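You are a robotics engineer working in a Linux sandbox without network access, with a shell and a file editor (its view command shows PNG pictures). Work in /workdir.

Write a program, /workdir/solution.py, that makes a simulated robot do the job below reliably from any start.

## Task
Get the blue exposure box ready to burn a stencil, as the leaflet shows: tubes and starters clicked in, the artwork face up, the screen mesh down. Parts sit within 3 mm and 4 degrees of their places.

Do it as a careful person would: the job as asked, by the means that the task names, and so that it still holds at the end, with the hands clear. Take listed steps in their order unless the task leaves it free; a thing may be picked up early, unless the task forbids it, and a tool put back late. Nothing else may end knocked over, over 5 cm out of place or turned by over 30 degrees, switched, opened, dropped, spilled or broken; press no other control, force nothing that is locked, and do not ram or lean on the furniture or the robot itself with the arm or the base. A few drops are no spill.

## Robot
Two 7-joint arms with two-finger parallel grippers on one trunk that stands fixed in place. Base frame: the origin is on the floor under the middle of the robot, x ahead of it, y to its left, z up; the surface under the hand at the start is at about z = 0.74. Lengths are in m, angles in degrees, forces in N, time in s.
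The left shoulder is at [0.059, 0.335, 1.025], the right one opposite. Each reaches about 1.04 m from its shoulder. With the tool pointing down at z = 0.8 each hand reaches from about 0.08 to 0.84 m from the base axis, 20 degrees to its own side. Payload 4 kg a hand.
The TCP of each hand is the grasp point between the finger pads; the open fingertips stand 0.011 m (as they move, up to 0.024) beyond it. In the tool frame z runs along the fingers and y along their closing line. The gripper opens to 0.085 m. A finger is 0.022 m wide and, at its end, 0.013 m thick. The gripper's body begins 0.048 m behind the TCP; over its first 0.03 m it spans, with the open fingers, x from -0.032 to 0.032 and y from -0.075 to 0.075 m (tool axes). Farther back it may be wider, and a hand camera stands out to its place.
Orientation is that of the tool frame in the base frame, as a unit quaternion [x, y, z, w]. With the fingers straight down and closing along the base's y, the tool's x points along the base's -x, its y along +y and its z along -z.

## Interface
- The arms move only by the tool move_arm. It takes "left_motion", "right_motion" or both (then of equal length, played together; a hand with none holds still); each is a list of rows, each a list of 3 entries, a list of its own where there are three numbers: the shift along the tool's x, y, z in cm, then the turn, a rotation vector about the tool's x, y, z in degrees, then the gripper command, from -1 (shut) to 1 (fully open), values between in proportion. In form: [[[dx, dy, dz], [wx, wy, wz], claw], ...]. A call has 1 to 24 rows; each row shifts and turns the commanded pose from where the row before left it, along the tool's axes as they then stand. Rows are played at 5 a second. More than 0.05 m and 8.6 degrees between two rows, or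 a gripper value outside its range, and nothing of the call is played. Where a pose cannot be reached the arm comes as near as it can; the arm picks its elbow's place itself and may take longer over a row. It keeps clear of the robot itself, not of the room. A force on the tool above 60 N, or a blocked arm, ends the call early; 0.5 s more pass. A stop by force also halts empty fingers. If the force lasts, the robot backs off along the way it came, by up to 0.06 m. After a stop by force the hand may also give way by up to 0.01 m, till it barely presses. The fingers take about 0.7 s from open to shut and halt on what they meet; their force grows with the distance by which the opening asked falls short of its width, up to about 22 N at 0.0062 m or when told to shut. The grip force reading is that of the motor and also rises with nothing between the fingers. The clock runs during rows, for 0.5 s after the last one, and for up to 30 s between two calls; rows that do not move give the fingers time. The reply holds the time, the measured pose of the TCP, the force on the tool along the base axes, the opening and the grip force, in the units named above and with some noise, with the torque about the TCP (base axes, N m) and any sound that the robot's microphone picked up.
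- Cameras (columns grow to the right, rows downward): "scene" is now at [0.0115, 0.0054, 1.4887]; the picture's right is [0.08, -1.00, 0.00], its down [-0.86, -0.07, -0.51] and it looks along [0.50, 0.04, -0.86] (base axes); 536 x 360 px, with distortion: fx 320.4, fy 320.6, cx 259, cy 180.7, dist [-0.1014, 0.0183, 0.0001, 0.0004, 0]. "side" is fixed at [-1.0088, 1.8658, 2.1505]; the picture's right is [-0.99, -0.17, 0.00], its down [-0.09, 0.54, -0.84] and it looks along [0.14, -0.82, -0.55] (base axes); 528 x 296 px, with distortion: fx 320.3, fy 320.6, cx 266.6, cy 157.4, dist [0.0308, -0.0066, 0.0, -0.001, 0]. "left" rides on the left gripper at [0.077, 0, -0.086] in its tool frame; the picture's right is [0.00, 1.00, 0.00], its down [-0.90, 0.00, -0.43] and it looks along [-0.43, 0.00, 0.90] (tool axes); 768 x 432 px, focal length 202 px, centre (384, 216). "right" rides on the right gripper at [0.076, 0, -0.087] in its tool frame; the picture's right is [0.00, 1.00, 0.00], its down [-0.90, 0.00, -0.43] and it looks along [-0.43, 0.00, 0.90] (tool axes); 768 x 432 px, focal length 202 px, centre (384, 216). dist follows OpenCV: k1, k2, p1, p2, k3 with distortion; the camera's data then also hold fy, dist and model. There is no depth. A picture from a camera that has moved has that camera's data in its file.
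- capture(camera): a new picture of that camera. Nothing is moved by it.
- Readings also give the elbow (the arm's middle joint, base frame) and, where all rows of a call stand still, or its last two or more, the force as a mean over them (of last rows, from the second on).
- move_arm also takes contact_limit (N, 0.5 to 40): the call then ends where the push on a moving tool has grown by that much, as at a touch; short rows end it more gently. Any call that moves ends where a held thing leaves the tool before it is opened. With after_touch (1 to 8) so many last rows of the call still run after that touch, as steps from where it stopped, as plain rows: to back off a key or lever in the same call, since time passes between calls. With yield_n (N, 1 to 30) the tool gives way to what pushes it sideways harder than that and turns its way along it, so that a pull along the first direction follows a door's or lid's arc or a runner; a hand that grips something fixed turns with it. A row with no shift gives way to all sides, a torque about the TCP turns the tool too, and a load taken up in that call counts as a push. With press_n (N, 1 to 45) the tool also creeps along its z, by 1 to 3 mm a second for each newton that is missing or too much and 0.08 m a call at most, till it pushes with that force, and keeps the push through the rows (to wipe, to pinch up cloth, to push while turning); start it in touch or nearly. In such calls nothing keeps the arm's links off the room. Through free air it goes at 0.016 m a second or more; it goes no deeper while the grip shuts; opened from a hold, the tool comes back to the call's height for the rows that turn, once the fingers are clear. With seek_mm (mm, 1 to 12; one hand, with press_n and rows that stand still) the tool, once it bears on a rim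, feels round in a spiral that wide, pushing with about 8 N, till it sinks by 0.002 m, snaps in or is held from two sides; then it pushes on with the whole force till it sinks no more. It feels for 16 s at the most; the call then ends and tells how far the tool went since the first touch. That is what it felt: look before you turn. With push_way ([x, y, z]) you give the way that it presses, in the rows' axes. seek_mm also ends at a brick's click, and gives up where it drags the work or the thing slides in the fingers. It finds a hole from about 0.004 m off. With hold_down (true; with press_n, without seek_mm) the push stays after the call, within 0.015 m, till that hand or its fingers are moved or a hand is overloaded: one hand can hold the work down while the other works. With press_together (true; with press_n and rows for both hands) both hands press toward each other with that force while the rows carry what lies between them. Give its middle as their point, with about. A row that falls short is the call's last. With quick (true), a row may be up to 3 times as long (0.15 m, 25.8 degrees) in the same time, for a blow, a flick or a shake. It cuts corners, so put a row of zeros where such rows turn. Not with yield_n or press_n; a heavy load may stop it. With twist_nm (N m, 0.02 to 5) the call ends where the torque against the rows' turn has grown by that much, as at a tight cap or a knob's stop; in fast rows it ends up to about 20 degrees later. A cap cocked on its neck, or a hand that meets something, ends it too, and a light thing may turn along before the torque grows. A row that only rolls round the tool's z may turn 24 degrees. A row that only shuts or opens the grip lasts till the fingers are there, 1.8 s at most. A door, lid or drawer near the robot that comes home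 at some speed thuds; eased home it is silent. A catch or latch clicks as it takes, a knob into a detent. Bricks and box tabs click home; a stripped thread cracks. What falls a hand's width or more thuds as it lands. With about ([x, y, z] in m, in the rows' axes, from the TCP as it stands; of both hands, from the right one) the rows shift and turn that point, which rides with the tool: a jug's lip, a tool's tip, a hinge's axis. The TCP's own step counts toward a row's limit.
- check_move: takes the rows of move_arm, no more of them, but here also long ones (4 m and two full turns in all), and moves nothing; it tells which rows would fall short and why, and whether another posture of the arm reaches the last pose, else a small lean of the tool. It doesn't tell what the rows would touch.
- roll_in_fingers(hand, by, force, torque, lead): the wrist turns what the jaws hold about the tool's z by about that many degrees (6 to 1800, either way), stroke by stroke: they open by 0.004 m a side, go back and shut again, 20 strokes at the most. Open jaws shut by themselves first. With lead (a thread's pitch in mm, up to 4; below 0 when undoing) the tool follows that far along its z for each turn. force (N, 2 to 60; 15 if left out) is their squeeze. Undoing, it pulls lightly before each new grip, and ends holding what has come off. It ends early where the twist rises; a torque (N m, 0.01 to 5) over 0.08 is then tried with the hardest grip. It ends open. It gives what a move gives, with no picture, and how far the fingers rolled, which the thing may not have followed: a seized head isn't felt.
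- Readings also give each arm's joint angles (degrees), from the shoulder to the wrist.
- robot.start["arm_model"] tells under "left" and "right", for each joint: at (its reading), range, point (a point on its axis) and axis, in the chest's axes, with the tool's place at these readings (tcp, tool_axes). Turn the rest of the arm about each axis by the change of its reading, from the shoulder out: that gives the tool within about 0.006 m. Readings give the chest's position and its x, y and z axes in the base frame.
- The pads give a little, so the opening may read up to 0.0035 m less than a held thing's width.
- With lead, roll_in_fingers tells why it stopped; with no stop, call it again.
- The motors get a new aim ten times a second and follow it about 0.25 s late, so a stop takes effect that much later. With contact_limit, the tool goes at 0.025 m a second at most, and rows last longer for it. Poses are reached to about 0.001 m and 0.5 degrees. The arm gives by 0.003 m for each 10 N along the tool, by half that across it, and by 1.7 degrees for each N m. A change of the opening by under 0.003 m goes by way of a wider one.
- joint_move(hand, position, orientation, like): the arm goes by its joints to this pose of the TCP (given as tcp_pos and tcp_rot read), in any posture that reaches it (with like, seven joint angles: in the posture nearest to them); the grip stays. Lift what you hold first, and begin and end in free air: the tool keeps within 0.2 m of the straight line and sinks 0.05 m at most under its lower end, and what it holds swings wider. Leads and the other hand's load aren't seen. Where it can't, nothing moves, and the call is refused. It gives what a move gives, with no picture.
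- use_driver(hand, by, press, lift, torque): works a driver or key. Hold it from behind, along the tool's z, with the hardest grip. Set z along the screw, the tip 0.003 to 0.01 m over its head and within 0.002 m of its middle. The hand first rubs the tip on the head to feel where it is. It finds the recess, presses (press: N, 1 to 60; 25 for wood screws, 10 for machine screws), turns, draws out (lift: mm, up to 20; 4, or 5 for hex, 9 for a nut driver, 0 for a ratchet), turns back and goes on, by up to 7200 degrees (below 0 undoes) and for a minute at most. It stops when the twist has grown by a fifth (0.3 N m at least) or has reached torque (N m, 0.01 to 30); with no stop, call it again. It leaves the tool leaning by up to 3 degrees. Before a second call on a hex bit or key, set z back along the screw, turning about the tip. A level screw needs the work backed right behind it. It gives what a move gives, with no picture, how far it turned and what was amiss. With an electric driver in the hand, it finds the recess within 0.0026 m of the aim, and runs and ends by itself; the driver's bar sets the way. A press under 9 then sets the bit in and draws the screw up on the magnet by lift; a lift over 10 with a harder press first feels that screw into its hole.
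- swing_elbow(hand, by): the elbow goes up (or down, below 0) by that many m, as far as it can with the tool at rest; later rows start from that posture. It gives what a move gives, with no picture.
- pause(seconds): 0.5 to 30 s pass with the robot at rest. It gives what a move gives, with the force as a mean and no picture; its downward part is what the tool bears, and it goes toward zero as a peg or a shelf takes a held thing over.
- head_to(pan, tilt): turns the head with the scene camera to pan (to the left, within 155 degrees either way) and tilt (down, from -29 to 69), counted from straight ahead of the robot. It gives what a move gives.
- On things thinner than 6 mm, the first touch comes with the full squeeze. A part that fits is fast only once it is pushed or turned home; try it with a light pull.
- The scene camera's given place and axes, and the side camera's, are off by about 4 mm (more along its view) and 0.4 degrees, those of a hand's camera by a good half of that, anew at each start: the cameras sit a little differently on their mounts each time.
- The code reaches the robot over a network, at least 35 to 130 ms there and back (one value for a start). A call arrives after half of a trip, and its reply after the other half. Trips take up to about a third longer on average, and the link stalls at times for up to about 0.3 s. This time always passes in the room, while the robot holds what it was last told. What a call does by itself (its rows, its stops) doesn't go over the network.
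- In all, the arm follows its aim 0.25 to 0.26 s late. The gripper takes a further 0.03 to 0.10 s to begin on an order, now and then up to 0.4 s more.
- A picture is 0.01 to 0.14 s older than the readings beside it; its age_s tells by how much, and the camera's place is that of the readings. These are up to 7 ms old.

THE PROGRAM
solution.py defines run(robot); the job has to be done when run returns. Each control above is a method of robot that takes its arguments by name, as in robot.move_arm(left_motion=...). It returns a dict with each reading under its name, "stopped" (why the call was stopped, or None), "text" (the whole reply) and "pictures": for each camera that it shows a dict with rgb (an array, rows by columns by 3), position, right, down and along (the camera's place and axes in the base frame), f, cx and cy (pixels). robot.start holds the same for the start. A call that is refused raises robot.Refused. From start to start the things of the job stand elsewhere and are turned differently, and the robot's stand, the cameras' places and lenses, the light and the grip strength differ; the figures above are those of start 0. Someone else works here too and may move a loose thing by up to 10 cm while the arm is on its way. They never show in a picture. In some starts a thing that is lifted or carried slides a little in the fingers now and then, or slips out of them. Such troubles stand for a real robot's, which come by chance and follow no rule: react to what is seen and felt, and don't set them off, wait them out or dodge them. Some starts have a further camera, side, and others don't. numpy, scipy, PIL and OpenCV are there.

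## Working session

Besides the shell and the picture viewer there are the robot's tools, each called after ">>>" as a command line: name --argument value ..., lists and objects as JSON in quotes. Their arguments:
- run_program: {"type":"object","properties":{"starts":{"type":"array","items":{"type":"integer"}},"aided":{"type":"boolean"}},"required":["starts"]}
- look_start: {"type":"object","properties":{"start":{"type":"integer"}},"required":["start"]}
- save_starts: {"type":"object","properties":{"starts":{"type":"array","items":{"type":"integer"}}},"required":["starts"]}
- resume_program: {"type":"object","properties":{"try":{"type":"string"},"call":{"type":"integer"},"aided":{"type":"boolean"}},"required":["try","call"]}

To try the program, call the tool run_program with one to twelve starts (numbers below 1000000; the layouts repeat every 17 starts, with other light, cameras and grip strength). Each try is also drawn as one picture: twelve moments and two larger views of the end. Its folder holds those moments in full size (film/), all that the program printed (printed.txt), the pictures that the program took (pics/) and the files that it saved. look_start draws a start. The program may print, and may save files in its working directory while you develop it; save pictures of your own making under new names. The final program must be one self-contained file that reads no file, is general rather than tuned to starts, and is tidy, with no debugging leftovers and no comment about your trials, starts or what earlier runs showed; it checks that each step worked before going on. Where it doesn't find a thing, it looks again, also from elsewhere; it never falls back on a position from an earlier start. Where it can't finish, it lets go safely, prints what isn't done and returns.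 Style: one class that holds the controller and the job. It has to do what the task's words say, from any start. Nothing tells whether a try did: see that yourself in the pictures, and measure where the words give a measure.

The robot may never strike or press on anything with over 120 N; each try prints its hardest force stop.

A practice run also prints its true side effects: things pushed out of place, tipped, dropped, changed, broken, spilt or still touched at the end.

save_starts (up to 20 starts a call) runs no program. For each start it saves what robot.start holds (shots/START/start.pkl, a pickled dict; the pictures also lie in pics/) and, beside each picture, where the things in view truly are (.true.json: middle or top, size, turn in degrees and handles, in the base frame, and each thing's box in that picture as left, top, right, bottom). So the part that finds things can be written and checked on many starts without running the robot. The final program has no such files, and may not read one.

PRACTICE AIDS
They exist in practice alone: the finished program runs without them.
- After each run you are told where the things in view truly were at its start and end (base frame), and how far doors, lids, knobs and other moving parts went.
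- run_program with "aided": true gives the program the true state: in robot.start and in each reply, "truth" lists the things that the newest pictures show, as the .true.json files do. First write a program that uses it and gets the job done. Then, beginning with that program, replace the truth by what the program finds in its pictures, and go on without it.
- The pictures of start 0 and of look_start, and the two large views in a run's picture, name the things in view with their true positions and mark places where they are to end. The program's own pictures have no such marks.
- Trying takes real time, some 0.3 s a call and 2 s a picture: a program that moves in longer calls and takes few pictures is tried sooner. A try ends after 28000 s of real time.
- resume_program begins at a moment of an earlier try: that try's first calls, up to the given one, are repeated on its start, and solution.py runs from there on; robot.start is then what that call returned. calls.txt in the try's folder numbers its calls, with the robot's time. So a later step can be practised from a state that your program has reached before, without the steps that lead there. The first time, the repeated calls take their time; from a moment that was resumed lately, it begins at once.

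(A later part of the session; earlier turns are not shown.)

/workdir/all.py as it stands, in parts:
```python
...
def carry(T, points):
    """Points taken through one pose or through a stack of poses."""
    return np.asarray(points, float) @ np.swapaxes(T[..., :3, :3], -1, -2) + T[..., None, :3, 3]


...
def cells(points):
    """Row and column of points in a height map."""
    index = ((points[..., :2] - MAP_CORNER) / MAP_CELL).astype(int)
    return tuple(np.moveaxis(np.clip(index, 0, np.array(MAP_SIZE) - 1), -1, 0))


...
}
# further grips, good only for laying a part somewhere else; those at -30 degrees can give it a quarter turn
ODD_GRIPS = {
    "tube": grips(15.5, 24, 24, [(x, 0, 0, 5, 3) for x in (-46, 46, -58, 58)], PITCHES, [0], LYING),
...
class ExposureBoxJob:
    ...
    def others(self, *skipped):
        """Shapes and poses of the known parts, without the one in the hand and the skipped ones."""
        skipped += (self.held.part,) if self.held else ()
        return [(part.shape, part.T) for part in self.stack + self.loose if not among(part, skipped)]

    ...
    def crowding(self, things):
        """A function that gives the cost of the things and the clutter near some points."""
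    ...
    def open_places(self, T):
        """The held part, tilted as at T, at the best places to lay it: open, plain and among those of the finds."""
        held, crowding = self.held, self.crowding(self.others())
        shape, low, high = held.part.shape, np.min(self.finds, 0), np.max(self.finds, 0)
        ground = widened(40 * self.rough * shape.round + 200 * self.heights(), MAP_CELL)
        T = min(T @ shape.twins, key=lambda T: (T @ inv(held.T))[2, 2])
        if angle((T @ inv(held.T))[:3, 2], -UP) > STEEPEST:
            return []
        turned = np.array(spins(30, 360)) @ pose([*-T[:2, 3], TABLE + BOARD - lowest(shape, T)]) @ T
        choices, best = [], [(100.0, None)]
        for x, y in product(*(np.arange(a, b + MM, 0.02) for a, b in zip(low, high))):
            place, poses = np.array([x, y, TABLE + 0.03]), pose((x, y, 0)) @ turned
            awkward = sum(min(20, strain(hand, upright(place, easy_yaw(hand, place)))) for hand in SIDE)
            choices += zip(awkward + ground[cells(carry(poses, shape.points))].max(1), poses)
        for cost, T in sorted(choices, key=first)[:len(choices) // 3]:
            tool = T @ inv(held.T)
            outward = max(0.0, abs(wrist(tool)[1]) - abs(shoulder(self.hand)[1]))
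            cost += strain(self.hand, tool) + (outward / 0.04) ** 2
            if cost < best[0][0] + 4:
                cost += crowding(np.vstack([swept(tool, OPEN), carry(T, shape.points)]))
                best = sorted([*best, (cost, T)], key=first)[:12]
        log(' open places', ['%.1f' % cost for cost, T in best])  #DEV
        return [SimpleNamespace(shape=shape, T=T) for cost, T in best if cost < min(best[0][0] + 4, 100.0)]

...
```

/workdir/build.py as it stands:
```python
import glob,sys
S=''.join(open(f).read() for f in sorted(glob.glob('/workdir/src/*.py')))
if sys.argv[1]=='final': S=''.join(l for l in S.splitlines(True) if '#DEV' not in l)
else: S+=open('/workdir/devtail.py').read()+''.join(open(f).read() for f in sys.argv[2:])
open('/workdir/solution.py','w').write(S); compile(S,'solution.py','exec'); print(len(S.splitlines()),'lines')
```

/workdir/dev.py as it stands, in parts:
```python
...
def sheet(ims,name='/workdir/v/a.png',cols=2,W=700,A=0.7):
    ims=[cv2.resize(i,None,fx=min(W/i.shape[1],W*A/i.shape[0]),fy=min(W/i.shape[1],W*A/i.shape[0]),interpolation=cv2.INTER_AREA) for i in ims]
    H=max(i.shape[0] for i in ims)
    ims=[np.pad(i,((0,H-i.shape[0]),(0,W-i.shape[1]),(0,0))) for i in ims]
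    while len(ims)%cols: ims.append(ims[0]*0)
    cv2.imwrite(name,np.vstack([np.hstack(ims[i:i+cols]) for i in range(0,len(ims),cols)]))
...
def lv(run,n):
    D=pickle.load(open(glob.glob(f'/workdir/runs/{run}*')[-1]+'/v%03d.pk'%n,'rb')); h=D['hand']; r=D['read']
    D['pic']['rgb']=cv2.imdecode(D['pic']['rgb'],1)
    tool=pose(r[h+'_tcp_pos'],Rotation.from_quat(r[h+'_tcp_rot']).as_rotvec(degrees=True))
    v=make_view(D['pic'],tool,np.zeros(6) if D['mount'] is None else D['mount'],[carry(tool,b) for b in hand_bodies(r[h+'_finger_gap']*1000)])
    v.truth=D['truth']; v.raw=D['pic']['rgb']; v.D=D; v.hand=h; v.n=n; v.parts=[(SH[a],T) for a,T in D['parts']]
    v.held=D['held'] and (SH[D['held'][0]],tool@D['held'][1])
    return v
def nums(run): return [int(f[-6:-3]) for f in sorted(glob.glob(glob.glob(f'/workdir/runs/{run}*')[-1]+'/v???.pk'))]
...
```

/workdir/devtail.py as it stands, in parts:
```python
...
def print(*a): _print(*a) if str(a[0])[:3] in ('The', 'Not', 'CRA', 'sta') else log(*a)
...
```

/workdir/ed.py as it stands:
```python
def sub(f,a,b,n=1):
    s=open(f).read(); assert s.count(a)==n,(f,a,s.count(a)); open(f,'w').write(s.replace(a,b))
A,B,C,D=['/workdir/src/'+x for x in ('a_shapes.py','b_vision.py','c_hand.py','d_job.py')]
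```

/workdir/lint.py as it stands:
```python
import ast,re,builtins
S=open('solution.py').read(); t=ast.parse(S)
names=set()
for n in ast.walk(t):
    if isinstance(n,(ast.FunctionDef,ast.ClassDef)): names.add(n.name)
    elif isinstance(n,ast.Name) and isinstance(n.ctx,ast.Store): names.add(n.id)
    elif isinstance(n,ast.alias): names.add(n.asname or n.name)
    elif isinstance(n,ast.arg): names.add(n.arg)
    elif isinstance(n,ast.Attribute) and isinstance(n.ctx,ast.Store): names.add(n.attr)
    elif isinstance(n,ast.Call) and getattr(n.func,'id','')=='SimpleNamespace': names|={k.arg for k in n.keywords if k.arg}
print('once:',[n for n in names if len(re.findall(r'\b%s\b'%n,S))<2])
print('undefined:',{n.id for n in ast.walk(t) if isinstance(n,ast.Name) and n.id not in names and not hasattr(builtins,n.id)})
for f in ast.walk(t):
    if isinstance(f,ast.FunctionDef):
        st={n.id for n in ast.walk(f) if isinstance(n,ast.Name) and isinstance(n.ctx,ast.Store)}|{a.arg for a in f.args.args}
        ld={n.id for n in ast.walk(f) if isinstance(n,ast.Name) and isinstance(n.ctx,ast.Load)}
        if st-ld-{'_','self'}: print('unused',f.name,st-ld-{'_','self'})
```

>>> run_program --starts '[111,119,120,121,122,124]' --aided true

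```text
start 111: the program ran to its end; ended at 799 s after 415 calls; force stops 0; side effects: ex screen on the floor; picture: runs/039_start111/film.png
truly, at the start (base frame, m): exposure box middle [0.506, 0.077, 0.771], turned 82.0 degrees; window deck middle [0.68, 0.44, 0.769], turned 3.0 degrees; artwork plate middle [0.462, 0.36, 0.761], turned -90.0 degrees; coated screen middle [0.708, -0.272, 0.768], turned -152.0 degrees; pressure pad middle [0.527, -0.22, 0.775], turned -90.0 degrees; ring weight middle [0.465, 0.542, 0.75], turned 148.0 degrees; ring weight middle [0.714, 0.155, 0.75], turned -14.0 degrees; lamp tube middle [0.524, -0.093, 0.748], turned -168.0 degrees; lamp tube middle [0.521, -0.426, 0.753], turned 99.0 degrees; lamp starter middle [0.447, -0.469, 0.758], turned -43.0 degrees; lamp starter middle [0.379, -0.12, 0.758], turned -98.0 degrees; lamp board middle [0.562, -0.26, 0.75], turned -90.0 degrees; deck board middle [0.562, 0.36, 0.749], turned -90.0 degrees
truly, at the end (base frame, m): exposure box middle [0.506, 0.077, 0.771], turned 82.0 degrees; window deck middle [0.505, 0.077, 0.81], turned -98.0 degrees; artwork plate middle [0.506, 0.078, 0.805], turned -98.0 degrees; coated screen middle [0.16, -0.289, 0.035], turned -90.0 degrees; pressure pad middle [0.527, -0.22, 0.775], turned -90.0 degrees; ring weight middle [0.465, 0.542, 0.75], turned 148.0 degrees; ring weight middle [0.714, 0.155, 0.75], turned -15.0 degrees; lamp tube middle [0.524, -0.093, 0.748], turned -168.0 degrees; lamp tube middle [0.521, -0.426, 0.753], turned 99.0 degrees; lamp starter middle [0.447, -0.469, 0.758], turned -43.0 degrees; lamp starter middle [0.448, -0.079, 0.751], turned -76.0 degrees; deck board middle [0.562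, 0.36, 0.749], turned -90.0 degrees; green t-shirt middle [0.598, 0.687, 0.766]; lamp board middle [0.562, -0.26, 0.75], turned -90.0 degrees; leaflet middle [0.871, 0.08, 0.873], turned -90.0 degrees
starters skipped; layers 2 of 3

start 119: the program ran to its end; ended at 668 s after 352 calls; force stops 0; side effects: none; picture: runs/039_start119/film.png
truly, at the start (base frame, m): exposure box middle [0.469, 0.058, 0.771], turned 92.0 degrees; window deck middle [0.65, 0.48, 0.773], turned -120.0 degrees; artwork plate middle [0.462, 0.41, 0.761], turned -90.0 degrees; coated screen middle [0.656, -0.209, 0.768], turned -91.0 degrees; pressure pad middle [0.698, 0.046, 0.767], turned 90.0 degrees; ring weight middle [0.411, 0.533, 0.758], turned 10.0 degrees; ring weight middle [0.693, 0.186, 0.75], turned 7.0 degrees; lamp tube middle [0.406, -0.166, 0.76], turned -91.0 degrees; lamp tube middle [0.56, -0.345, 0.755], turned 97.0 degrees; lamp starter middle [0.467, -0.432, 0.758], turned 155.0 degrees; lamp starter middle [0.473, -0.368, 0.758], turned 23.0 degrees; lamp board middle [0.559, -0.208, 0.75], turned -91.0 degrees; deck board middle [0.562, 0.41, 0.749], turned -90.0 degrees
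truly, at the end (base frame, m): exposure box middle [0.469, 0.058, 0.771], turned 92.0 degrees; window deck middle [0.469, 0.057, 0.81], turned 92.0 degrees; artwork plate middle [0.469, 0.058, 0.805], turned 92.0 degrees; coated screen middle [0.469, 0.058, 0.818], turned -88.0 degrees; pressure pad middle [0.699, 0.046, 0.767], turned 89.0 degrees; ring weight middle [0.411, 0.533, 0.758], turned 10.0 degrees; ring weight middle [0.693, 0.186, 0.75], turned 7.0 degrees; lamp tube middle [0.406, -0.166, 0.76], turned -91.0 degrees; lamp tube middle [0.56, -0.345, 0.755], turned 97.0 degrees; lamp starter middle [0.467, -0.432, 0.758], turned 155.0 degrees; lamp starter middle [0.473, -0.368, 0.758], turned 23.0 degrees; lamp board middle [0.559, -0.208, 0.75], turned -91.0 degrees; deck board middle [0.562, 0.41, 0.749], turned -90.0 degrees; green t-shirt middle [0.598, 0.738, 0.766]; leaflet middle [0.877, 0.099, 0.873], turned -83.0 degrees
starters skipped; layers 3 of 3

start 120: the program ran to its end; ended at 628 s after 318 calls; force stops 0; side effects: none; picture: runs/039_start120/film.png
truly, at the start (base frame, m): exposure box middle [0.506, 0.072, 0.771], turned 165.0 degrees; window deck middle [0.633, 0.376, 0.773], turned 100.0 degrees; artwork plate middle [0.464, 0.387, 0.761], turned -85.0 degrees; coated screen middle [0.65, -0.21, 0.768], turned -87.0 degrees; pressure pad middle [0.516, -0.178, 0.775], turned -87.0 degrees; ring weight middle [0.547, 0.582, 0.75], turned 26.0 degrees; ring weight middle [0.42, 0.249, 0.757], turned -169.0 degrees; lamp tube middle [0.391, -0.315, 0.756], turned 92.0 degrees; lamp tube middle [0.517, -0.385, 0.753], turned 60.0 degrees; lamp starter middle [0.473, -0.277, 0.766], turned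 139.0 degrees; lamp starter middle [0.626, -0.338, 0.766], turned -152.0 degrees; lamp board middle [0.553, -0.216, 0.75], turned -87.0 degrees
truly, at the end (base frame, m): exposure box middle [0.506, 0.072, 0.771], turned 165.0 degrees; window deck middle [0.506, 0.072, 0.81], turned 165.0 degrees; artwork plate middle [0.507, 0.071, 0.805], turned -16.0 degrees; coated screen middle [0.506, 0.072, 0.818], turned -15.0 degrees; pressure pad middle [0.516, -0.178, 0.775], turned -87.0 degrees; ring weight middle [0.547, 0.582, 0.75], turned 26.0 degrees; ring weight middle [0.42, 0.249, 0.757], turned -169.0 degrees; lamp tube middle [0.391, -0.315, 0.756], turned 92.0 degrees; lamp tube middle [0.517, -0.385, 0.753], turned 60.0 degrees; lamp starter middle [0.473, -0.277, 0.766], turned 139.0 degrees; lamp starter middle [0.626, -0.338, 0.766], turned -152.0 degrees; lamp board middle [0.553, -0.216, 0.75], turned -87.0 degrees; deck board middle [0.564, 0.395, 0.749], turned -85.0 degrees; leaflet middle [0.908, 0.124, 0.873], turned -93.0 degrees
starters skipped; layers 3 of 3

start 121: the program ran to its end; ended at 679 s after 366 calls; force stops 0; side effects: none; picture: runs/039_start121/film.png
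truly, at the start (base frame, m): exposure box middle [0.576, 0.113, 0.771], turned -56.0 degrees; window deck middle [0.718, 0.434, 0.77], turned -6.0 degrees; artwork plate middle [0.462, 0.41, 0.761], turned -90.0 degrees; coated screen middle [0.727, -0.28, 0.767], turned -33.0 degrees; pressure pad middle [0.524, -0.195, 0.775], turned -81.0 degrees; ring weight middle [0.444, 0.595, 0.75], turned -25.0 degrees; ring weight middle [0.393, 0.198, 0.75], turned -171.0 degrees; lamp tube middle [0.562, -0.036, 0.748], turned 10.0 degrees; lamp tube middle [0.48, -0.339, 0.756], turned -79.0 degrees; lamp starter middle [0.412, -0.23, 0.766], turned 101.0 degrees; lamp starter middle [0.412, 0.061, 0.758], turned 80.0 degrees; lamp board middle [0.565, -0.229, 0.75], turned -81.0 degrees; deck board middle [0.562, 0.41, 0.749], turned -90.0 degrees
truly, at the end (base frame, m): exposure box middle [0.576, 0.113, 0.771], turned -56.0 degrees; window deck middle [0.575, 0.113, 0.81], turned -56.0 degrees; artwork plate middle [0.575, 0.113, 0.805], turned 124.0 degrees; coated screen middle [0.733, 0.086, 0.794], turned -87.0 degrees; pressure pad middle [0.524, -0.195, 0.775], turned -81.0 degrees; ring weight middle [0.444, 0.595, 0.75], turned -25.0 degrees; ring weight middle [0.393, 0.198, 0.75], turned -171.0 degrees; lamp tube middle [0.562, -0.036, 0.748], turned 10.0 degrees; lamp tube middle [0.48, -0.339, 0.756], turned -79.0 degrees; lamp starter middle [0.412, -0.23, 0.766], turned 101.0 degrees; lamp starter middle [0.412, 0.061, 0.758], turned 80.0 degrees; deck board middle [0.562, 0.41, 0.749], turned -90.0 degrees; lamp board middle [0.565, -0.229, 0.75], turned -81.0 degrees; green t-shirt middle [0.598, 0.737, 0.766]
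starters skipped; layers 2 of 3

start 122: the program ran to its end; ended at 708 s after 347 calls; force stops 0; side effects: none; picture: runs/039_start122/film.png
truly, at the start (base frame, m): exposure box middle [0.391, 0.131, 0.771], turned 105.0 degrees; window deck middle [0.571, 0.471, 0.773], turned 126.0 degrees; artwork plate middle [0.383, 0.406, 0.761], turned -89.0 degrees; coated screen middle [0.667, -0.227, 0.764], turned 179.0 degrees; pressure pad middle [0.446, -0.174, 0.775], turned -91.0 degrees; ring weight middle [0.376, 0.53, 0.758], turned -53.0 degrees; ring weight middle [0.621, 0.282, 0.758], turned -124.0 degrees; lamp tube middle [0.327, -0.171, 0.76], turned -91.0 degrees; lamp tube middle [0.413, -0.382, 0.748], turned -9.0 degrees; lamp starter middle [0.377, -0.056, 0.758], turned -139.0 degrees; lamp starter middle [0.532, 0.065, 0.758], turned 142.0 degrees; deck board middle [0.483, 0.407, 0.749], turned -89.0 degrees; lamp board middle [0.48, -0.215, 0.75], turned -91.0 degrees; leaflet middle [0.798, 0.099, 0.873], turned -96.0 degrees
truly, at the end (base frame, m): exposure box middle [0.391, 0.131, 0.771], turned 105.0 degrees; window deck middle [0.391, 0.131, 0.81], turned 105.0 degrees; artwork plate middle [0.39, 0.131, 0.805], turned 105.0 degrees; coated screen middle [0.391, 0.131, 0.818], turned -75.0 degrees; pressure pad middle [0.446, -0.174, 0.775], turned -91.0 degrees; ring weight middle [0.377, 0.53, 0.758], turned -53.0 degrees; ring weight middle [0.621, 0.282, 0.758], turned -124.0 degrees; lamp tube middle [0.327, -0.171, 0.76], turned -91.0 degrees; lamp tube middle [0.413, -0.382, 0.748], turned -9.0 degrees; lamp starter middle [0.377, -0.056, 0.758], turned -139.0 degrees; lamp starter middle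 [0.532, 0.065, 0.758], turned 142.0 degrees; deck board middle [0.483, 0.407, 0.749], turned -89.0 degrees; lamp board middle [0.48, -0.215, 0.75], turned -91.0 degrees; leaflet middle [0.798, 0.099, 0.873], turned -96.0 degrees
starters skipped; layers 3 of 3

start 124: the program ran to its end; ended at 670 s after 348 calls; force stops 0; side effects: none; picture: runs/039_start124/film.png
truly, at the start (base frame, m): exposure box middle [0.46, 0.06, 0.771], turned -101.0 degrees; window deck middle [0.461, 0.357, 0.773], turned -89.0 degrees; artwork plate middle [0.333, 0.355, 0.761], turned -90.0 degrees; coated screen middle [0.474, -0.413, 0.76], turned -132.0 degrees; pressure pad middle [0.399, -0.219, 0.775], turned -87.0 degrees; ring weight middle [0.264, 0.381, 0.758], turned -17.0 degrees; ring weight middle [0.408, 0.518, 0.75], turned 139.0 degrees; lamp tube middle [0.303, -0.159, 0.758], turned 82.0 degrees; lamp tube middle [0.517, -0.091, 0.748], turned 172.0 degrees; lamp starter middle [0.296, -0.315, 0.766], turned 2.0 degrees; lamp starter middle [0.278, -0.442, 0.758], turned 173.0 degrees; deck board middle [0.433, 0.354, 0.749], turned -90.0 degrees; lamp board middle [0.436, -0.257, 0.75], turned -87.0 degrees; leaflet middle [0.77, 0.067, 0.873], turned -93.0 degrees
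truly, at the end (base frame, m): exposure box middle [0.46, 0.06, 0.771], turned -101.0 degrees; window deck middle [0.46, 0.06, 0.81], turned -101.0 degrees; artwork plate middle [0.459, 0.061, 0.805], turned -101.0 degrees; coated screen middle [0.46, 0.059, 0.818], turned 79.0 degrees; pressure pad middle [0.399, -0.219, 0.775], turned -87.0 degrees; ring weight middle [0.264, 0.381, 0.758], turned -17.0 degrees; ring weight middle [0.408, 0.518, 0.75], turned 139.0 degrees; lamp tube middle [0.303, -0.159, 0.758], turned 82.0 degrees; lamp tube middle [0.517, -0.091, 0.748], turned 172.0 degrees; lamp starter middle [0.296, -0.315, 0.766], turned 2.0 degrees; lamp starter middle [0.278, -0.442, 0.758], turned 173.0 degrees; leaflet middle [0.77, 0.067, 0.873], turned -93.0 degrees; deck board middle [0.433, 0.354, 0.749], turned -90.0 degrees; lamp board middle [0.436, -0.257, 0.75], turned -87.0 degrees; blue ink pot middle [0.772, -0.57, 0.784], turned -111.0 degrees
starters skipped; layers 3 of 3
```

```bash
cd /workdir; for s in 119 120 121 122 124; do echo "== $s"; awk '/DROPPED/{f=1} f' runs/039_start$s/log.txt | grep -E "DROPPED|SETBACK|found (deck|screen)|plan|PLAN|ASIDE|CHECK|REFUSED|OBST|NO ODD" | grep -v artwork | cut -c1-110 | awk '{k=$2$3; if(!(k==p)) print; p=k}'; done; echo == 111;  awk '/DROPPED screen/{f=1} f' runs/039_start111/log.txt | cut -c1-170 | head -50
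```

```text
== 119
 96 DROPPED deck -23 0.122
 97 SETBACK the deck slipped out of the fingers
109 found deck 0.77 [0.58 0.01 0.79] up 0.84 e(-0.2 0.5 0.1)
109 PLAN ASIDE deck right 34.8 [ 0.1  -0.01  0.04] gc 5.6 tilt 18 roll -27
127 plan deck right 5.0 [ 0.   -0.07  0.02] gc 0.0 tilt 0 roll 100
127 ASIDE [ 0.68 -0.43  0.75] up 1.0 1 tilt 15
134 plan deck right 7.2 [0.   0.07 0.02] gc 0.0 tilt 1 roll 100
177 CHECK deck 0.4 mm 0.0 deg [-0.1 -0.4 -0.1] [-0.1 -0.4] False
220 plan screen right 6.1 [ 0.   -0.05  0.03] gc 0.0 tilt 0 roll 78
241 DROPPED screen 42 0.105
242 SETBACK the screen slipped out of the fingers
253 found screen 0.67 [0.57 0.15 0.79] up 0.66 e(-1.3 -0.4 0.3)
253 PLAN ASIDE screen left 35.0 [0.08 0.01 0.03] gc 7.2 tilt 19 roll 15
271 plan screen right 7.3 [0.   0.05 0.03] gc 0.0 tilt 0 roll 14
271 ASIDE [ 0.58 -0.13  0.75] up 1.0 12 tilt 30
278 plan screen right 9.1 [0.   0.05 0.03] gc 0.0 tilt 0 roll 14
352 CHECK screen 0.6 mm 0.1 deg [0.6 0.3 0. ] [ 0.5 -0.1] False
== 120
104 DROPPED deck 56 0.125
105 SETBACK the deck slipped out of the fingers
117 found deck 0.79 [0.58 0.17 0.78] up 0.86 e(0.6 -0.1 0.1)
117 PLAN ASIDE deck left 37.5 [ 0.1  -0.01  0.04] gc 5.6 tilt 16 roll -86
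134 plan deck left 7.7 [0.   0.07 0.02] gc 0.0 tilt 0 roll 10
134 ASIDE [0.63 0.29 0.75] up 1.0 12 tilt 15
139 plan deck left 9.7 [0.   0.07 0.02] gc 0.0 tilt 1 roll 10
172 CHECK deck 0.5 mm 0.1 deg [ 0.4  0.  -0.2] [0.4 0. ] False
208 plan screen right 5.8 [ 0.   -0.05  0.03] gc 0.0 tilt 0 roll 82
230 DROPPED screen -1 0.133
231 SETBACK the screen slipped out of the fingers
242 found screen 0.81 [0.66 0.07 0.8 ] up 0.79 e(-0.9 -0.9 0.3)
242 PLAN ASIDE screen left 38.6 [0.02 0.05 0.03] gc 10.1 tilt 7 roll 15
259 plan screen left 7.0 [ 0.   -0.05  0.03] gc 0.0 tilt 0 roll -84
259 ASIDE [0.39 0.47 0.75] up 1.0 12 tilt 45
269 plan screen left 8.8 [ 0.   -0.05  0.03] gc 0.0 tilt 0 roll -84
318 CHECK screen 0.7 mm 0.0 deg [0.3 0.1 0. ] [0.7 0.2] False
== 121
116 DROPPED deck -52 0.109
117 SETBACK the deck slipped out of the fingers
127 found deck 0.78 [0.66 0.02 0.79] up 0.88 e(0.7 0.1 -0.7)
127 PLAN ASIDE deck right 36.2 [ 0.1  -0.01  0.04] gc 5.6 tilt 30 roll 2
146 ASIDE [0.65 0.02 0.79] up 0.9 0 tilt 30
151 plan deck right 10.9 [0.   0.07 0.02] gc 0.0 tilt 29 roll -93
187 CHECK deck 0.8 mm 0.1 deg [-0.3  0.5 -0.6] [-0.3  0.5] False
228 plan screen right 6.7 [ 0.   -0.05  0.03] gc 0.0 tilt 9 roll -35
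250 DROPPED screen -17 0.144
251 SETBACK the screen slipped out of the fingers
366 SETBACK no screen was found
== 122
106 DROPPED deck -20 0.139
107 SETBACK the deck slipped out of the fingers
118 found deck 0.79 [0.55 0.08 0.78] up 0.89 e(-0.6 0.5 -0.5)
118 PLAN ASIDE deck right 34.3 [ 0.1  -0.01  0.04] gc 5.6 tilt 12 roll -17
137 plan deck right 7.2 [ 0.   -0.07  0.02] gc 0.0 tilt 22 roll -0
137 ASIDE [ 0.61 -0.38  0.77] up 0.9 3 tilt 7
144 plan deck right 9.2 [ 0.   -0.07  0.02] gc 0.0 tilt 22 roll -1
151 SETBACK the deck isn't where it was
162 found deck 0.81 [ 0.64 -0.44  0.74] up 1.00 e(-0.3 -1.3 0.2)
162 plan deck right 11.0 [ 0.   -0.07  0.02] gc 0.0 tilt 0 roll 7
203 CHECK deck 0.5 mm 0.1 deg [0.3 0.2 0.4] [0.3 0.2] False
248 plan screen right 7.9 [ 0.   -0.05  0.03] gc 0.4 tilt 3 roll -16
270 DROPPED screen 78 0.122
271 SETBACK the screen slipped out of the fingers
282 found screen 0.88 [0.4  0.26 0.81] up 0.81 e(-0.0 -1.4 0.5)
282 PLAN ASIDE screen left 35.0 [0.08 0.   0.03] gc 5.0 tilt 36 roll 54
303 plan screen left 6.9 [ 0.   -0.05  0.03] gc 0.0 tilt 0 roll -44
303 ASIDE [0.59 0.14 0.75] up 1.0 12 tilt 0
310 plan screen left 8.7 [ 0.   -0.05  0.03] gc 0.0 tilt 0 roll -44
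347 CHECK screen 1.1 mm 0.1 deg [ 0.7 -0.5  0.4] [ 1.  -0.2] False
== 124
107 DROPPED deck 45 0.121
108 SETBACK the deck slipped out of the fingers
120 found deck 0.76 [0.54 0.14 0.79] up 0.91 e(-1.0 -0.1 -0.5)
120 PLAN ASIDE deck left 37.7 [ 0.1  -0.01  0.04] gc 5.6 tilt 18 roll 21
137 plan deck right 3.6 [ 0.   -0.07  0.02] gc 0.0 tilt 0 roll 17
137 ASIDE [0.26 0.12 0.75] up 1.0 3 tilt 15
148 plan deck right 5.5 [ 0.   -0.07  0.02] gc 0.0 tilt 0 roll 17
192 CHECK deck 0.7 mm 0.2 deg [-0.1  0.7 -0. ] [-0.1  0.7] False
229 plan screen right 6.0 [ 0.   -0.05  0.03] gc 0.0 tilt 6 roll 62
250 DROPPED screen 77 0.134
251 SETBACK the screen slipped out of the fingers
261 found screen 0.86 [0.5  0.19 0.81] up 0.80 e(0.5 -1.1 0.9)
261 PLAN ASIDE screen left 35.1 [0.08 0.   0.03] gc 5.0 tilt 36 roll 17
280 plan screen left 7.0 [0.   0.05 0.03] gc 0.0 tilt 0 roll -25
280 ASIDE [0.26 0.02 0.75] up 1.0 12 tilt 0
287 plan screen left 8.8 [0.   0.05 0.03] gc 0.0 tilt 0 roll -25
348 CHECK screen 0.9 mm 0.1 deg [ 0.5 -0.8 -0. ] [ 0.3 -0. ] False
== 111
249 DROPPED screen -5 0.122
250 LOST at [0.57 0.08 0.92] gap 0.4
250 SETBACK the screen slipped out of the fingers
250 Setback: the screen slipped out of the fingers.
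262 found screen 0.78 [0.62 0.08 0.79] up 0.73 e(1.1 0.9 0.9)
262 PLAN ASIDE screen left 34.6 [0.08 0.01 0.03] gc 7.2 tilt 13 roll 9
273  confirm screen 0.84 979 [-0.5 -0.1 0.2|-1.7 0.7 -0.8] e(-0.3 -0.7 0.8)
273 PLAN ASIDE screen left 37.5 [0.08 0.01 0.03] gc 7.2 tilt 13 roll 10
275  confirm screen 0.81 1390 [-0.3 -0.0 0.0|0.1 0.3 -0.1] e(-0.6 -0.5 0.9)
278  at grip False [-0.0 0.1 -0.3|0.1 0.1 -1.2]
280  gap 22.0
281  open places ['5.6', '6.2', '6.2', '6.7', '100.0', '157.2']
281 plan screen right 8.8 [-0.01  0.05  0.03] gc 1.0 tilt 0 roll 54
281 ASIDE [ 0.38 -0.13  0.75] up 1.0 4 tilt 30
284     > {'contact_limit': 4} stopped in row 17 (left hand): the force on the tool changed by as much as was asked; the commanded pose now l F [-0.2, -0.3, 0.1]
287     > {} heard: thud F [0.3, 0.1, 0.4]
287 plan screen right 9.3 [0.   0.05 0.03] gc 0.0 tilt 0 roll 52
288    swing [101  36  44 114   7  26 -71] [ 90  32  28 114  28  28 -91]
291    swing [ 66  -6  40 112   5  55  -4] [ 66  -6  40 112   5  55  -4]
293    swing [ 63  -4  57 109  -2  62  25] [ 63  -4  57 109  -2  62  24]
295    swing [ 47  10  69 101 -16  72  61] [ 12   6  25 100  -8  70  51]
302  confirm screen 0.04 894 [-0.0 -0.2 -0.5|-2.8 -8.3 2.8] e(-239.8 -205.7 -1.8)
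302 SETBACK the screen isn't where it was
302 Setback: the screen isn't where it was.
349 stack deck 0.65 e(0.8 0.5 0.8)
349 found pad 0.79 [ 0.53 -0.22  0.75] up 1.00 e(1.3 0.7 0.1)
349 found tube 0.49 [ 0.52 -0.42  0.75] up 0.10 e(0.3 1.6 0.2)
349 found tube 0.39 [ 0.53 -0.09  0.75] up -0.03 e(1.2 0.3 1.5)
349 found weight 0.81 [0.47 0.54 0.75] up 1.00 e(1.2 -1.1 0.8)
349 found weight 0.77 [0.71 0.15 0.75] up 1.00 e(-0.0 -0.6 2.4)
349 found starter 0.82 [ 0.45 -0.47  0.76] up 1.00 e(0.8 0.7 -0.3)
369 joint_move [-20.  18.   4.  84.  -1.  78.  72.]
383 stack deck 0.64 e(0.7 0.4 1.0)
383 found pad 0.78 [ 0.53 -0.22  0.75] up 1.00 e(1.1 0.5 0.0)
383 found tube 0.57 [ 0.52 -0.43  0.75] up 0.06 e(0.8 0.4 0.7)
383 found tube 0.38 [ 0.53 -0.09  0.75] up 0.02 e(0.7 -0.3 2.3)
383 found weight 0.81 [0.47 0.54 0.75] up 1.00 e(1.3 -1.1 0.6)
383 found weight 0.74 [0.71 0.15 0.75] up 1.00 e(-0.1 -0.7 1.6)
383 found starter 0.82 [ 0.45 -0.47  0.76] up 1.00 e(0.8 1.1 0.3)
383 found starter 0.66 [ 0.45 -0.08  0.75] up 0.07 e(1.1 -0.1 -0.7)
415 stack deck 0.64 e(0.7 0.4 1.2)
415 found pad 0.77 [ 0.53 -0.22  0.75] up 1.00 e(1.2 0.6 0.8)
415 found tube 0.57 [ 0.52 -0.42  0.75] up 0.06 e(0.7 0.7 1.1)
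415 found tube 0.38 [ 0.53 -0.09  0.75] up -0.00 e(0.5 0.2 -0.2)
415 found weight 0.82 [0.47 0.54 0.75] up 1.00 e(1.1 -1.3 1.0)
415 found weight 0.72 [0.71 0.15 0.75] up 1.00 e(0.1 -0.8 1.1)
415 found starter 0.81 [ 0.45 -0.47  0.76] up 1.00 e(0.9 0.9 0.1)
415 found starter 0.64 [ 0.45 -0.08  0.75] up 0.04 e(1.2 -0.1 -0.8)
415 SETBACK no screen was found
415 Setback: no screen was found.
```

```bash
cd /workdir && ls runs/039_start111/film | head -20; sed -n '283,304p' runs/039_start111/calls.txt | cut -c1-150; cat > q25.py <<'EOF'
from dev import *
ims=[]
for r,n0,name in (('039_start111',287,'coated screen'),('039_start121',251,'coated screen')):
    for n in [n for n in nums(r) if n>n0][:3]:
        v=lv(r,n); ims.append(v.raw[:,100:668,::-1].copy())
        print(r,n,[{k:x for k,x in t.items() if k!='box'} for t in v.truth if t['name']==name])
sheet(ims,cols=3,W=500,A=0.77)
EOF
python q25.py
```

```text
00_0s.png
01_25s.png
02_47s.png
03_84s.png
04_110s.png
05_172s.png
06_241s.png
07_303s.png
08_376s.png
09_498s.png
10_633s.png
11_799s.png
283 547.3 s move_arm
284 551.2 s move_arm
285 552.6 s move_arm
286 554.3 s move_arm
287 555.7 s move_arm
288 560.0 s swing_elbow
289 562.6 s move_arm
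290 565.1 s move_arm
291 566.0 s swing_elbow
292 567.6 s move_arm
293 568.4 s swing_elbow
294 570.0 s move_arm
295 572.3 s swing_elbow
296 574.5 s move_arm
297 577.1 s move_arm
298 579.7 s move_arm
299 580.5 s move_arm
300 580.5 s capture
301 582.2 s move_arm
302 582.3 s capture
303 584.4 s move_arm
304 587.1 s move_arm
039_start111 300 [{'name': 'coated screen', 'centre': [0.158, -0.285, 0.035], 'size': [0.18, 0.13, 0.02], 'yaw': -90.0, 'tilt': 166, 'foot_top_z': [0.0, 0.071]}]
039_start111 302 [{'name': 'coated screen', 'centre': [0.158, -0.285, 0.035], 'size': [0.18, 0.13, 0.02], 'yaw': -90.0, 'tilt': 166, 'foot_top_z': [0.0, 0.071]}]
039_start111 307 [{'name': 'coated screen', 'centre': [0.158, -0.285, 0.035], 'size': [0.18, 0.13, 0.02], 'yaw': -90.0, 'tilt': 166, 'foot_top_z': [0.0, 0.071]}]
039_start121 257 [{'name': 'coated screen', 'centre': [0.733, 0.086, 0.794], 'size': [0.18, 0.13, 0.02], 'yaw': -87.0, 'tilt': 46, 'foot_top_z': [0.74, 0.848]}]
039_start121 260 [{'name': 'coated screen', 'centre': [0.733, 0.086, 0.794], 'size': [0.18, 0.13, 0.02], 'yaw': -87.0, 'tilt': 46, 'foot_top_z': [0.74, 0.848]}]
039_start121 264 [{'name': 'coated screen', 'centre': [0.733, 0.086, 0.794], 'size': [0.18, 0.13, 0.02], 'yaw': -87.0, 'tilt': 46, 'foot_top_z': [0.74, 0.848]}]
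```

View /workdir/v/a.png

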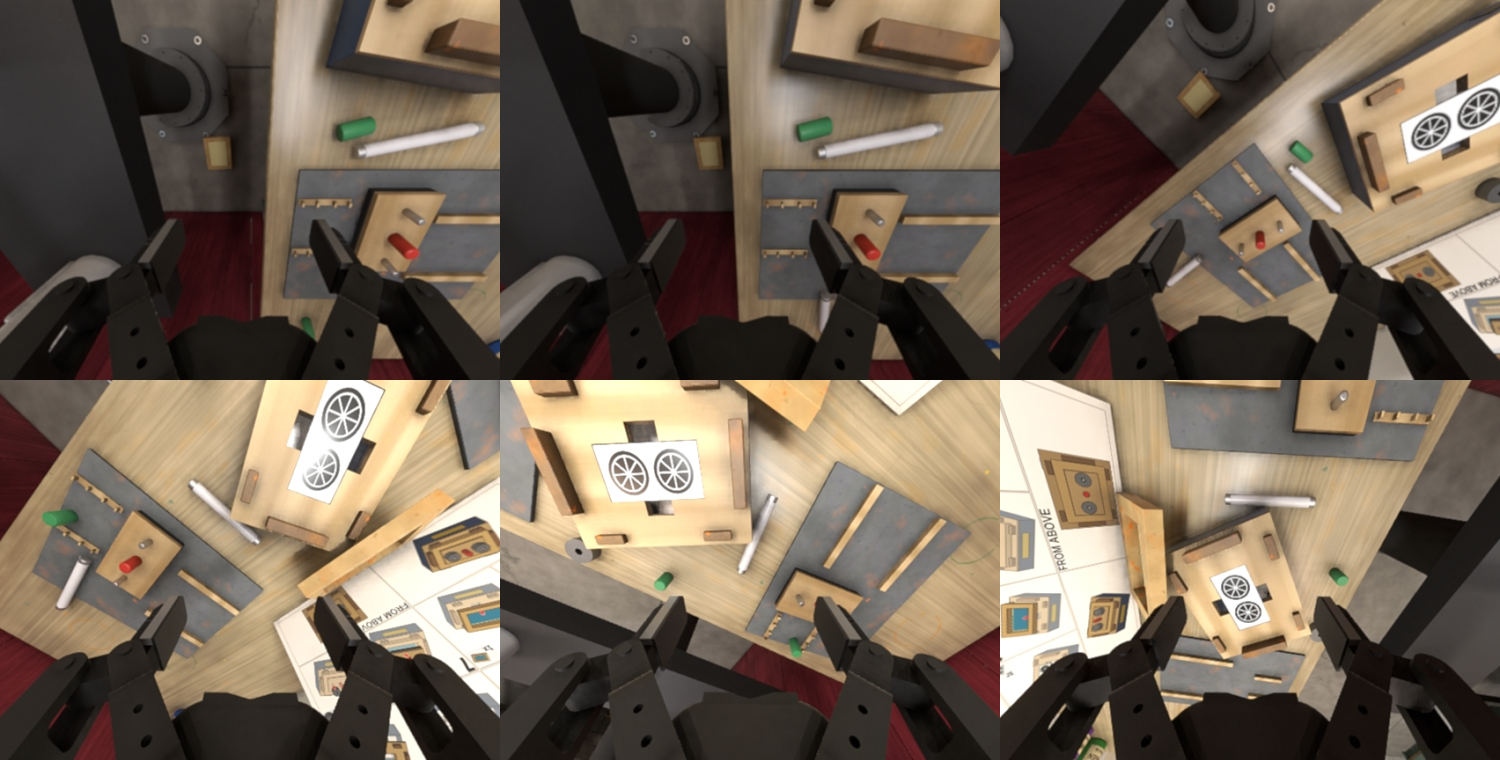

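```bash
cd /workdir && cat > e23.py <<'EOF'
from ed import *
sub(D,'''        held, crowding = self.held, self.crowding(self.others())
        shape, low, high = held.part.shape, np.min(self.finds, 0), np.max(self.finds, 0)
''','''        held, shape, crowding = self.held, self.held.part.shape, self.crowding(self.others())
        low, high = np.min(self.finds, 0) + (shape.size / 2, 0), np.max(self.finds, 0)
        footprint = np.vstack([shape.points[::3] * share for share in (1, 0.75, 0.5, 0.25)])
''')
sub(D,'''ground[cells(carry(poses, shape.points))].max(1)''','''ground[cells(carry(poses, footprint))].max(1)''')
sub(C,'''# further grips, good only for laying a part somewhere else; those at -30 degrees can give it a quarter turn
''','''# further grips, good only for laying a part somewhere else; the slanting ones can set it upright
''')
EOF
python e23.py
(timeout 560 python mock.py propped 100 101 102 103 104 105 106 107 108 109 110 111 112 114 115 118 120 121 > m1.txt 2>&1 &) ; timeout 560 python mock.py lying 0 1 2 3 4 5 6 7 8 9 10 11 12 13 > m2.txt 2>&1; sleep 5; cut -c1-190 m1.txt m2.txt
```

```text
100 OK 4s 22c deck [0.68 0.21] t23 dir11 ax23 l8/t11 | elb 0.38 J6min 26 J4max 108 |J5| 12 |J3| 18 short 0  
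101 FAIL 1s 3c screen [0.8  0.04] t31 dir-18 ax30 ROLL <screen couldn't be g> ROLL <screen couldn't be g> ROLL <screen couldn't be g> | elb 0.38 J6min 77 J4max 84 |J5| 0 |J3| 2 short 0  
102 OK 11s 42c deck [0.58 0.08] t31 dir1 ax0 ^l38/t16 @[ 0.49 -0.17] u1 t15 r0.77 r7/t0 | elb 0.38 J6min 27 J4max 114 |J5| 14 |J3| 24 short 0  
103 OK 18s 43c screen [0.62 0.02] t39 dir-15 ax9 ^r38/t12 @[ 0.45 -0.38] u1 t30 r0.70 r12/t0 | elb 0.48 J6min 19 J4max 133 |J5| 43 |J3| 41 short 0  
104 OK 3s 24c artwork [0.65 0.21] t41 dir34 ax41 l18/t21 | elb 0.38 J6min 26 J4max 100 |J5| 22 |J3| 18 short 0  
105 OK 4s 27c pad [0.49 0.15] t51 dir15 ax51 l8/t39 | elb 0.38 J6min 29 J4max 135 |J5| 19 |J3| 21 short 0  
106 OK 4s 25c deck [0.69 0.05] t24 dir-31 ax20 r11/t14 | elb 0.38 J6min 21 J4max 102 |J5| 19 |J3| 19 short 0  
107 OK 4s 24c screen [0.57 0.05] t33 dir-11 ax-11 l14/t30 | elb 0.38 J6min 34 J4max 111 |J5| 10 |J3| 19 short 0  
108 OK 3s 23c deck [0.62 0.12] t22 dir31 ax21 l8/t11 | elb 0.38 J6min 29 J4max 110 |J5| 16 |J3| 11 short 0  
109 OK 20s 42c screen [0.78 0.06] t25 dir6 ax24 ^l43/t22 @[0.47 0.32] u1 t45 r0.74 l12/t0 | elb 0.38 J6min 22 J4max 121 |J5| 44 |J3| 40 short 0  
110 OK 11s 47c artwork [0.71 0.1 ] t47 dir-19 ax47 ^l51/t2 @[ 0.38 -0.04] u1 t45 r0.59 r15/t0 | elb 0.38 J6min 29 J4max 109 |J5| 31 |J3| 39 short 0  
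111 OK 18s 47c pad [0.61 0.11] t46 dir-8 ax45 ^l40/t7 @[ 0.64 -0.03] u1 t45 r0.65 r4/t0 | elb 0.38 J6min 56 J4max 87 |J5| 27 |J3| 30 short 0  
112 OK 3s 26c deck [ 0.61 -0.09] t25 dir-34 ax-1 r8/t25 | elb 0.38 J6min 47 J4max 91 |J5| 18 |J3| 22 short 0  
114 OK 4s 23c deck [0.51 0.05] t26 dir19 ax26 r10/t15 | elb 0.38 J6min 21 J4max 117 |J5| 6 |J3| 9 short 0  
115 OK 4s 23c screen [0.72 0.16] t28 dir-5 ax27 l15/t6 | elb 0.38 J6min 9 J4max 116 |J5| 5 |J3| 24 short 0  
118 OK 11s 52c deck [0.83 0.03] t19 dir-19 ax17 ^r46/t41 @[ 0.5  -0.17] u1 t45 r0.77 l8/t0 | elb 0.38 J6min 38 J4max 90 |J5| 23 |J3| 47 short 0  
120 OK 4s 26c deck [0.63 0.08] t33 dir-15 ax5 r16/t37 | elb 0.38 J6min 77 J4max 87 |J5| 24 |J3| 24 short 0  
121 OK 4s 23c screen [0.65 0.18] t32 dir34 ax31 l11/t20 | elb 0.38 J6min 33 J4max 110 |J5| 22 |J3| 9 short 0  
0 OK 80s 151c [ 0.46 -0.09] ^r40/t0 @[ 0.53 -0.13] u0 t0 r0.07 ^l37/t31 @[0.59 0.13] u1 t60 r0.18 l7/t0 @[ 0.55 -0.11] u-1 t0 r0.05 <starter went in wron> ^r36/t30 @[ 0.49 -0.21] u0 t60 r0.0
1 OK 117s 183c [ 0.52 -0.08] ^l43/t15 @[ 0.42 -0.18] u0 t0 r0.05 ^r33/t31 @[ 0.42 -0.18] u1 t60 r0.05 r9/t0 @[ 0.42 -0.06] u-1 t0 r0.15 <starter went in wron> ^l36/t30 @[ 0.4  -0.06] u0 t60 
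2 OK 33s 48c [0.44 0.06] ^l36/t30 @[ 0.42 -0.02] u1 t60 r0.17 r5/t0 | elb 0.37 J6min 35 J4max 107 |J5| 47 |J3| 34 short 0  
3 OK 44s 66c [ 0.51 -0.01] ^r39/t0 @[ 0.52 -0.04] u0 t0 r0.15 ^l34/t31 @[0.58 0.06] u1 t60 r0.09 l7/t0 | elb 0.41 J6min 29 J4max 125 |J5| 44 |J3| 50 short 0  
4 OK 112s 159c [ 0.6  -0.15] ^r42/t15 @[0.41 0.01] u0 t0 r0.16 ^l34/t30 @[ 0.43 -0.01] u1 t60 r0.11 r7/t0 @[ 0.41 -0.01] u-1 t0 r0.12 <starter went in wron> ^l36/t30 @[0.41 0.11] u0 t60 r0.1
5 OK 64s 150c [ 0.31 -0.32] ^r35/t31 @[ 0.27 -0.  ] u1 t60 r0.11 l4/t0 @[ 0.27 -0.02] u-1 t0 r0.10 <starter went in wron> ^r36/t30 @[ 0.27 -0.02] u0 t60 r0.17 ^l41/t30 @[0.27 0.04] u1 t60 r0
6 OK 44s 74c [ 0.65 -0.17] ^r40/t15 @[ 0.35 -0.04] u0 t0 r0.14 ^l34/t31 @[ 0.35 -0.02] u1 t60 r0.11 r7/t0 | elb 0.38 J6min 23 J4max 116 |J5| 55 |J3| 58 short 0  
7 OK 49s 68c [ 0.57 -0.08] ^r42/t12 @[0.42 0.1 ] u0 t12 r0.18 ^l34/t31 @[0.42 0.14] u1 t60 r0.16 l7/t0 | elb 0.38 J6min 23 J4max 123 |J5| 38 |J3| 46 short 0  
```

```bash
cd /workdir && pkill -f mock.py; python build.py final && python lint.py; sed -n 1,95p solution.py; grep -n "#" solution.py | cut -c1-150; (timeout 400 python mock.py normal 0 1 2 3 4 5 6 7 > m1.txt 2>&1 &) ; timeout 400 python mock.py normal 8 9 10 11 12 13 14 15 16 > m2.txt 2>&1; sleep 3; cut -c1-130 m1.txt m2.txt
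```

```text
1714 lines
once: []
undefined: {'error'}
"""Gets the blue exposure box ready to burn a stencil.

Every part is a small solid model whose edges are fitted to the pictures of the hand cameras.
Each is gripped where the hand has room, measured again in the fingers, lowered into its seat
by touch and checked there before the next one is fetched.
"""
import re
from collections import Counter
from contextlib import suppress
from copy import copy
from functools import lru_cache
from itertools import combinations, product
from operator import itemgetter
from types import SimpleNamespace

import cv2
import numpy as np
from scipy.ndimage import maximum_filter1d
from scipy.spatial import ConvexHull
from scipy.spatial.transform import Rotation

MM = 0.001
FIXED = 0.001
TABLE, BOARD, CEILING = 0.74, 0.008, 1.05
UP = np.array([0.0, 0.0, 1.0])
DOWN = np.diag([-1.0, 1.0, -1.0, 1.0])
SIDE = {"left": 1, "right": -1}
OPEN = 85.0
UPPER_ARM, FOREARM, WRIST = 0.4208, 0.3145, 0.3095
SHORTEST, LONGEST = 0.25, 0.725
STEEP, STEEPEST = 38.0, 62.0
WORK_AREA = (0.55, 0.05), (0.42, 0.72), 0.0035
SURVEY_LINES = (0.52, 0.6, 0.46)
MAP_CORNER, MAP_CELL, MAP_SIZE = (0.0, -0.9), 0.005, (240, 360)
first = itemgetter(0)


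# ---------------------------------------------------------------- poses

def pose(place=(0, 0, 0), turn=(0, 0, 0)):
    """A 4 x 4 pose from a place (m) and a rotation vector (degrees)."""
    T = np.eye(4)
    T[:3, :3] = Rotation.from_rotvec(turn, degrees=True).as_matrix()
    T[:3, 3] = place
    return T


def spot(x=0.0, y=0.0, z=0.0, turn=(0, 0, 0)):
    """A pose from a place in mm."""
    return pose(np.array([x, y, z]) * MM, turn)


def spin(degrees):
    return pose(turn=(0, 0, degrees))


def spins(step, end=180):
    return [spin(degrees) for degrees in np.arange(0, end, step)]


def inv(T):
    return np.linalg.inv(T)


def carry(T, points):
    """Points taken through one pose or through a stack of poses."""
    return np.asarray(points, float) @ np.swapaxes(T[..., :3, :3], -1, -2) + T[..., None, :3, 3]


def raised(T, height):
    return pose(UP * height) @ T


def levelled(T):
    return pose(T[:3, 3], heading(T[:3, 0]) * UP)


def nudged(T, step):
    """T turned (step[:3], rad) and shifted (step[3:], m) in its own axes; steps may be stacked."""
    D = np.tile(np.eye(4), step.shape[:-1] + (1, 1))
    D[..., :3, :3] = Rotation.from_rotvec(step[..., :3]).as_matrix()
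    D[..., :3, 3] = step[..., 3:]
    return T @ D


def step_between(A, B):
    D = inv(A) @ B
    return np.r_[Rotation.from_matrix(D[:3, :3]).as_rotvec(), D[:3, 3]]


def spread(degrees, millimetres):
    """Six standard deviations in the units of a step."""
    return np.r_[np.radians(degrees) * np.ones(3), np.multiply(millimetres, MM) * np.ones(3)]


38:# ---------------------------------------------------------------- poses
112:# ---------------------------------------------------------------- models of the parts (mm)
262:# ---------------------------------------------------------------- pictures
264:# colour: log of red over green, log of blue over green, width, least brightness
691:# ---------------------------------------------------------------- the hand and the arm
819:# ---------------------------------------------------------------- heights of what stands on the table
856:# ---------------------------------------------------------------- grips and seats (mm)
904:# further grips, good only for laying a part somewhere else; the slanting ones can set it upright
927:# ---------------------------------------------------------------- the controller and the job
933:# the least score at which a fit counts as the part
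988:    # ------------------------------------------------------------ moving
1147:    # ------------------------------------------------------------ looking
1328:    # ------------------------------------------------------------ choosing a grip
1405:    # ------------------------------------------------------------ taking and seating
1665:    # ------------------------------------------------------------ the job
0 OK 56s 243c | elb 0.43 J6min 28 J4max 122 |J5| 41 |J3| 42 short 0  
1 OK 58s 232c | elb 0.45 J6min 26 J4max 131 |J5| 29 |J3| 41 short 0  
2 OK 56s 241c | elb 0.52 J6min 23 J4max 128 |J5| 25 |J3| 46 short 0  ('l', array([0.42, 0.67, 0.84]), 2, np.float64(0.66), array([
3 OK 59s 237c | elb 0.46 J6min 19 J4max 133 |J5| 22 |J3| 35 short 0  
4 OK 54s 243c | elb 0.41 J6min 17 J4max 133 |J5| 29 |J3| 39 short 0  
5 OK 57s 247c | elb 0.44 J6min 15 J4max 142 |J5| 31 |J3| 38 short 0  
6 OK 55s 233c | elb 0.41 J6min 19 J4max 134 |J5| 25 |J3| 35 short 0  
8 OK 51s 231c | elb 0.48 J6min 16 J4max 132 |J5| 23 |J3| 39 short 0  
9 OK 51s 232c | elb 0.42 J6min 29 J4max 124 |J5| 26 |J3| 32 short 0  
10 OK 53s 232c | elb 0.41 J6min 18 J4max 133 |J5| 22 |J3| 35 short 0  
11 OK 59s 240c | elb 0.42 J6min 15 J4max 141 |J5| 27 |J3| 40 short 0  
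12 OK 57s 232c | elb 0.43 J6min 11 J4max 143 |J5| 28 |J3| 35 short 0 JM 
13 OK 49s 239c | elb 0.51 J6min 25 J4max 122 |J5| 20 |J3| 35 short 0  ('l', array([0.55, 0.59, 0.87]), 3, np.float64(0.58), array(
14 OK 52s 243c | elb 0.44 J6min 6 J4max 141 |J5| 32 |J3| 31 short 0  
```

```bash
cd /workdir && cp solution.py final_040.py && cp -r src src_040
```

```text
(no output)
```

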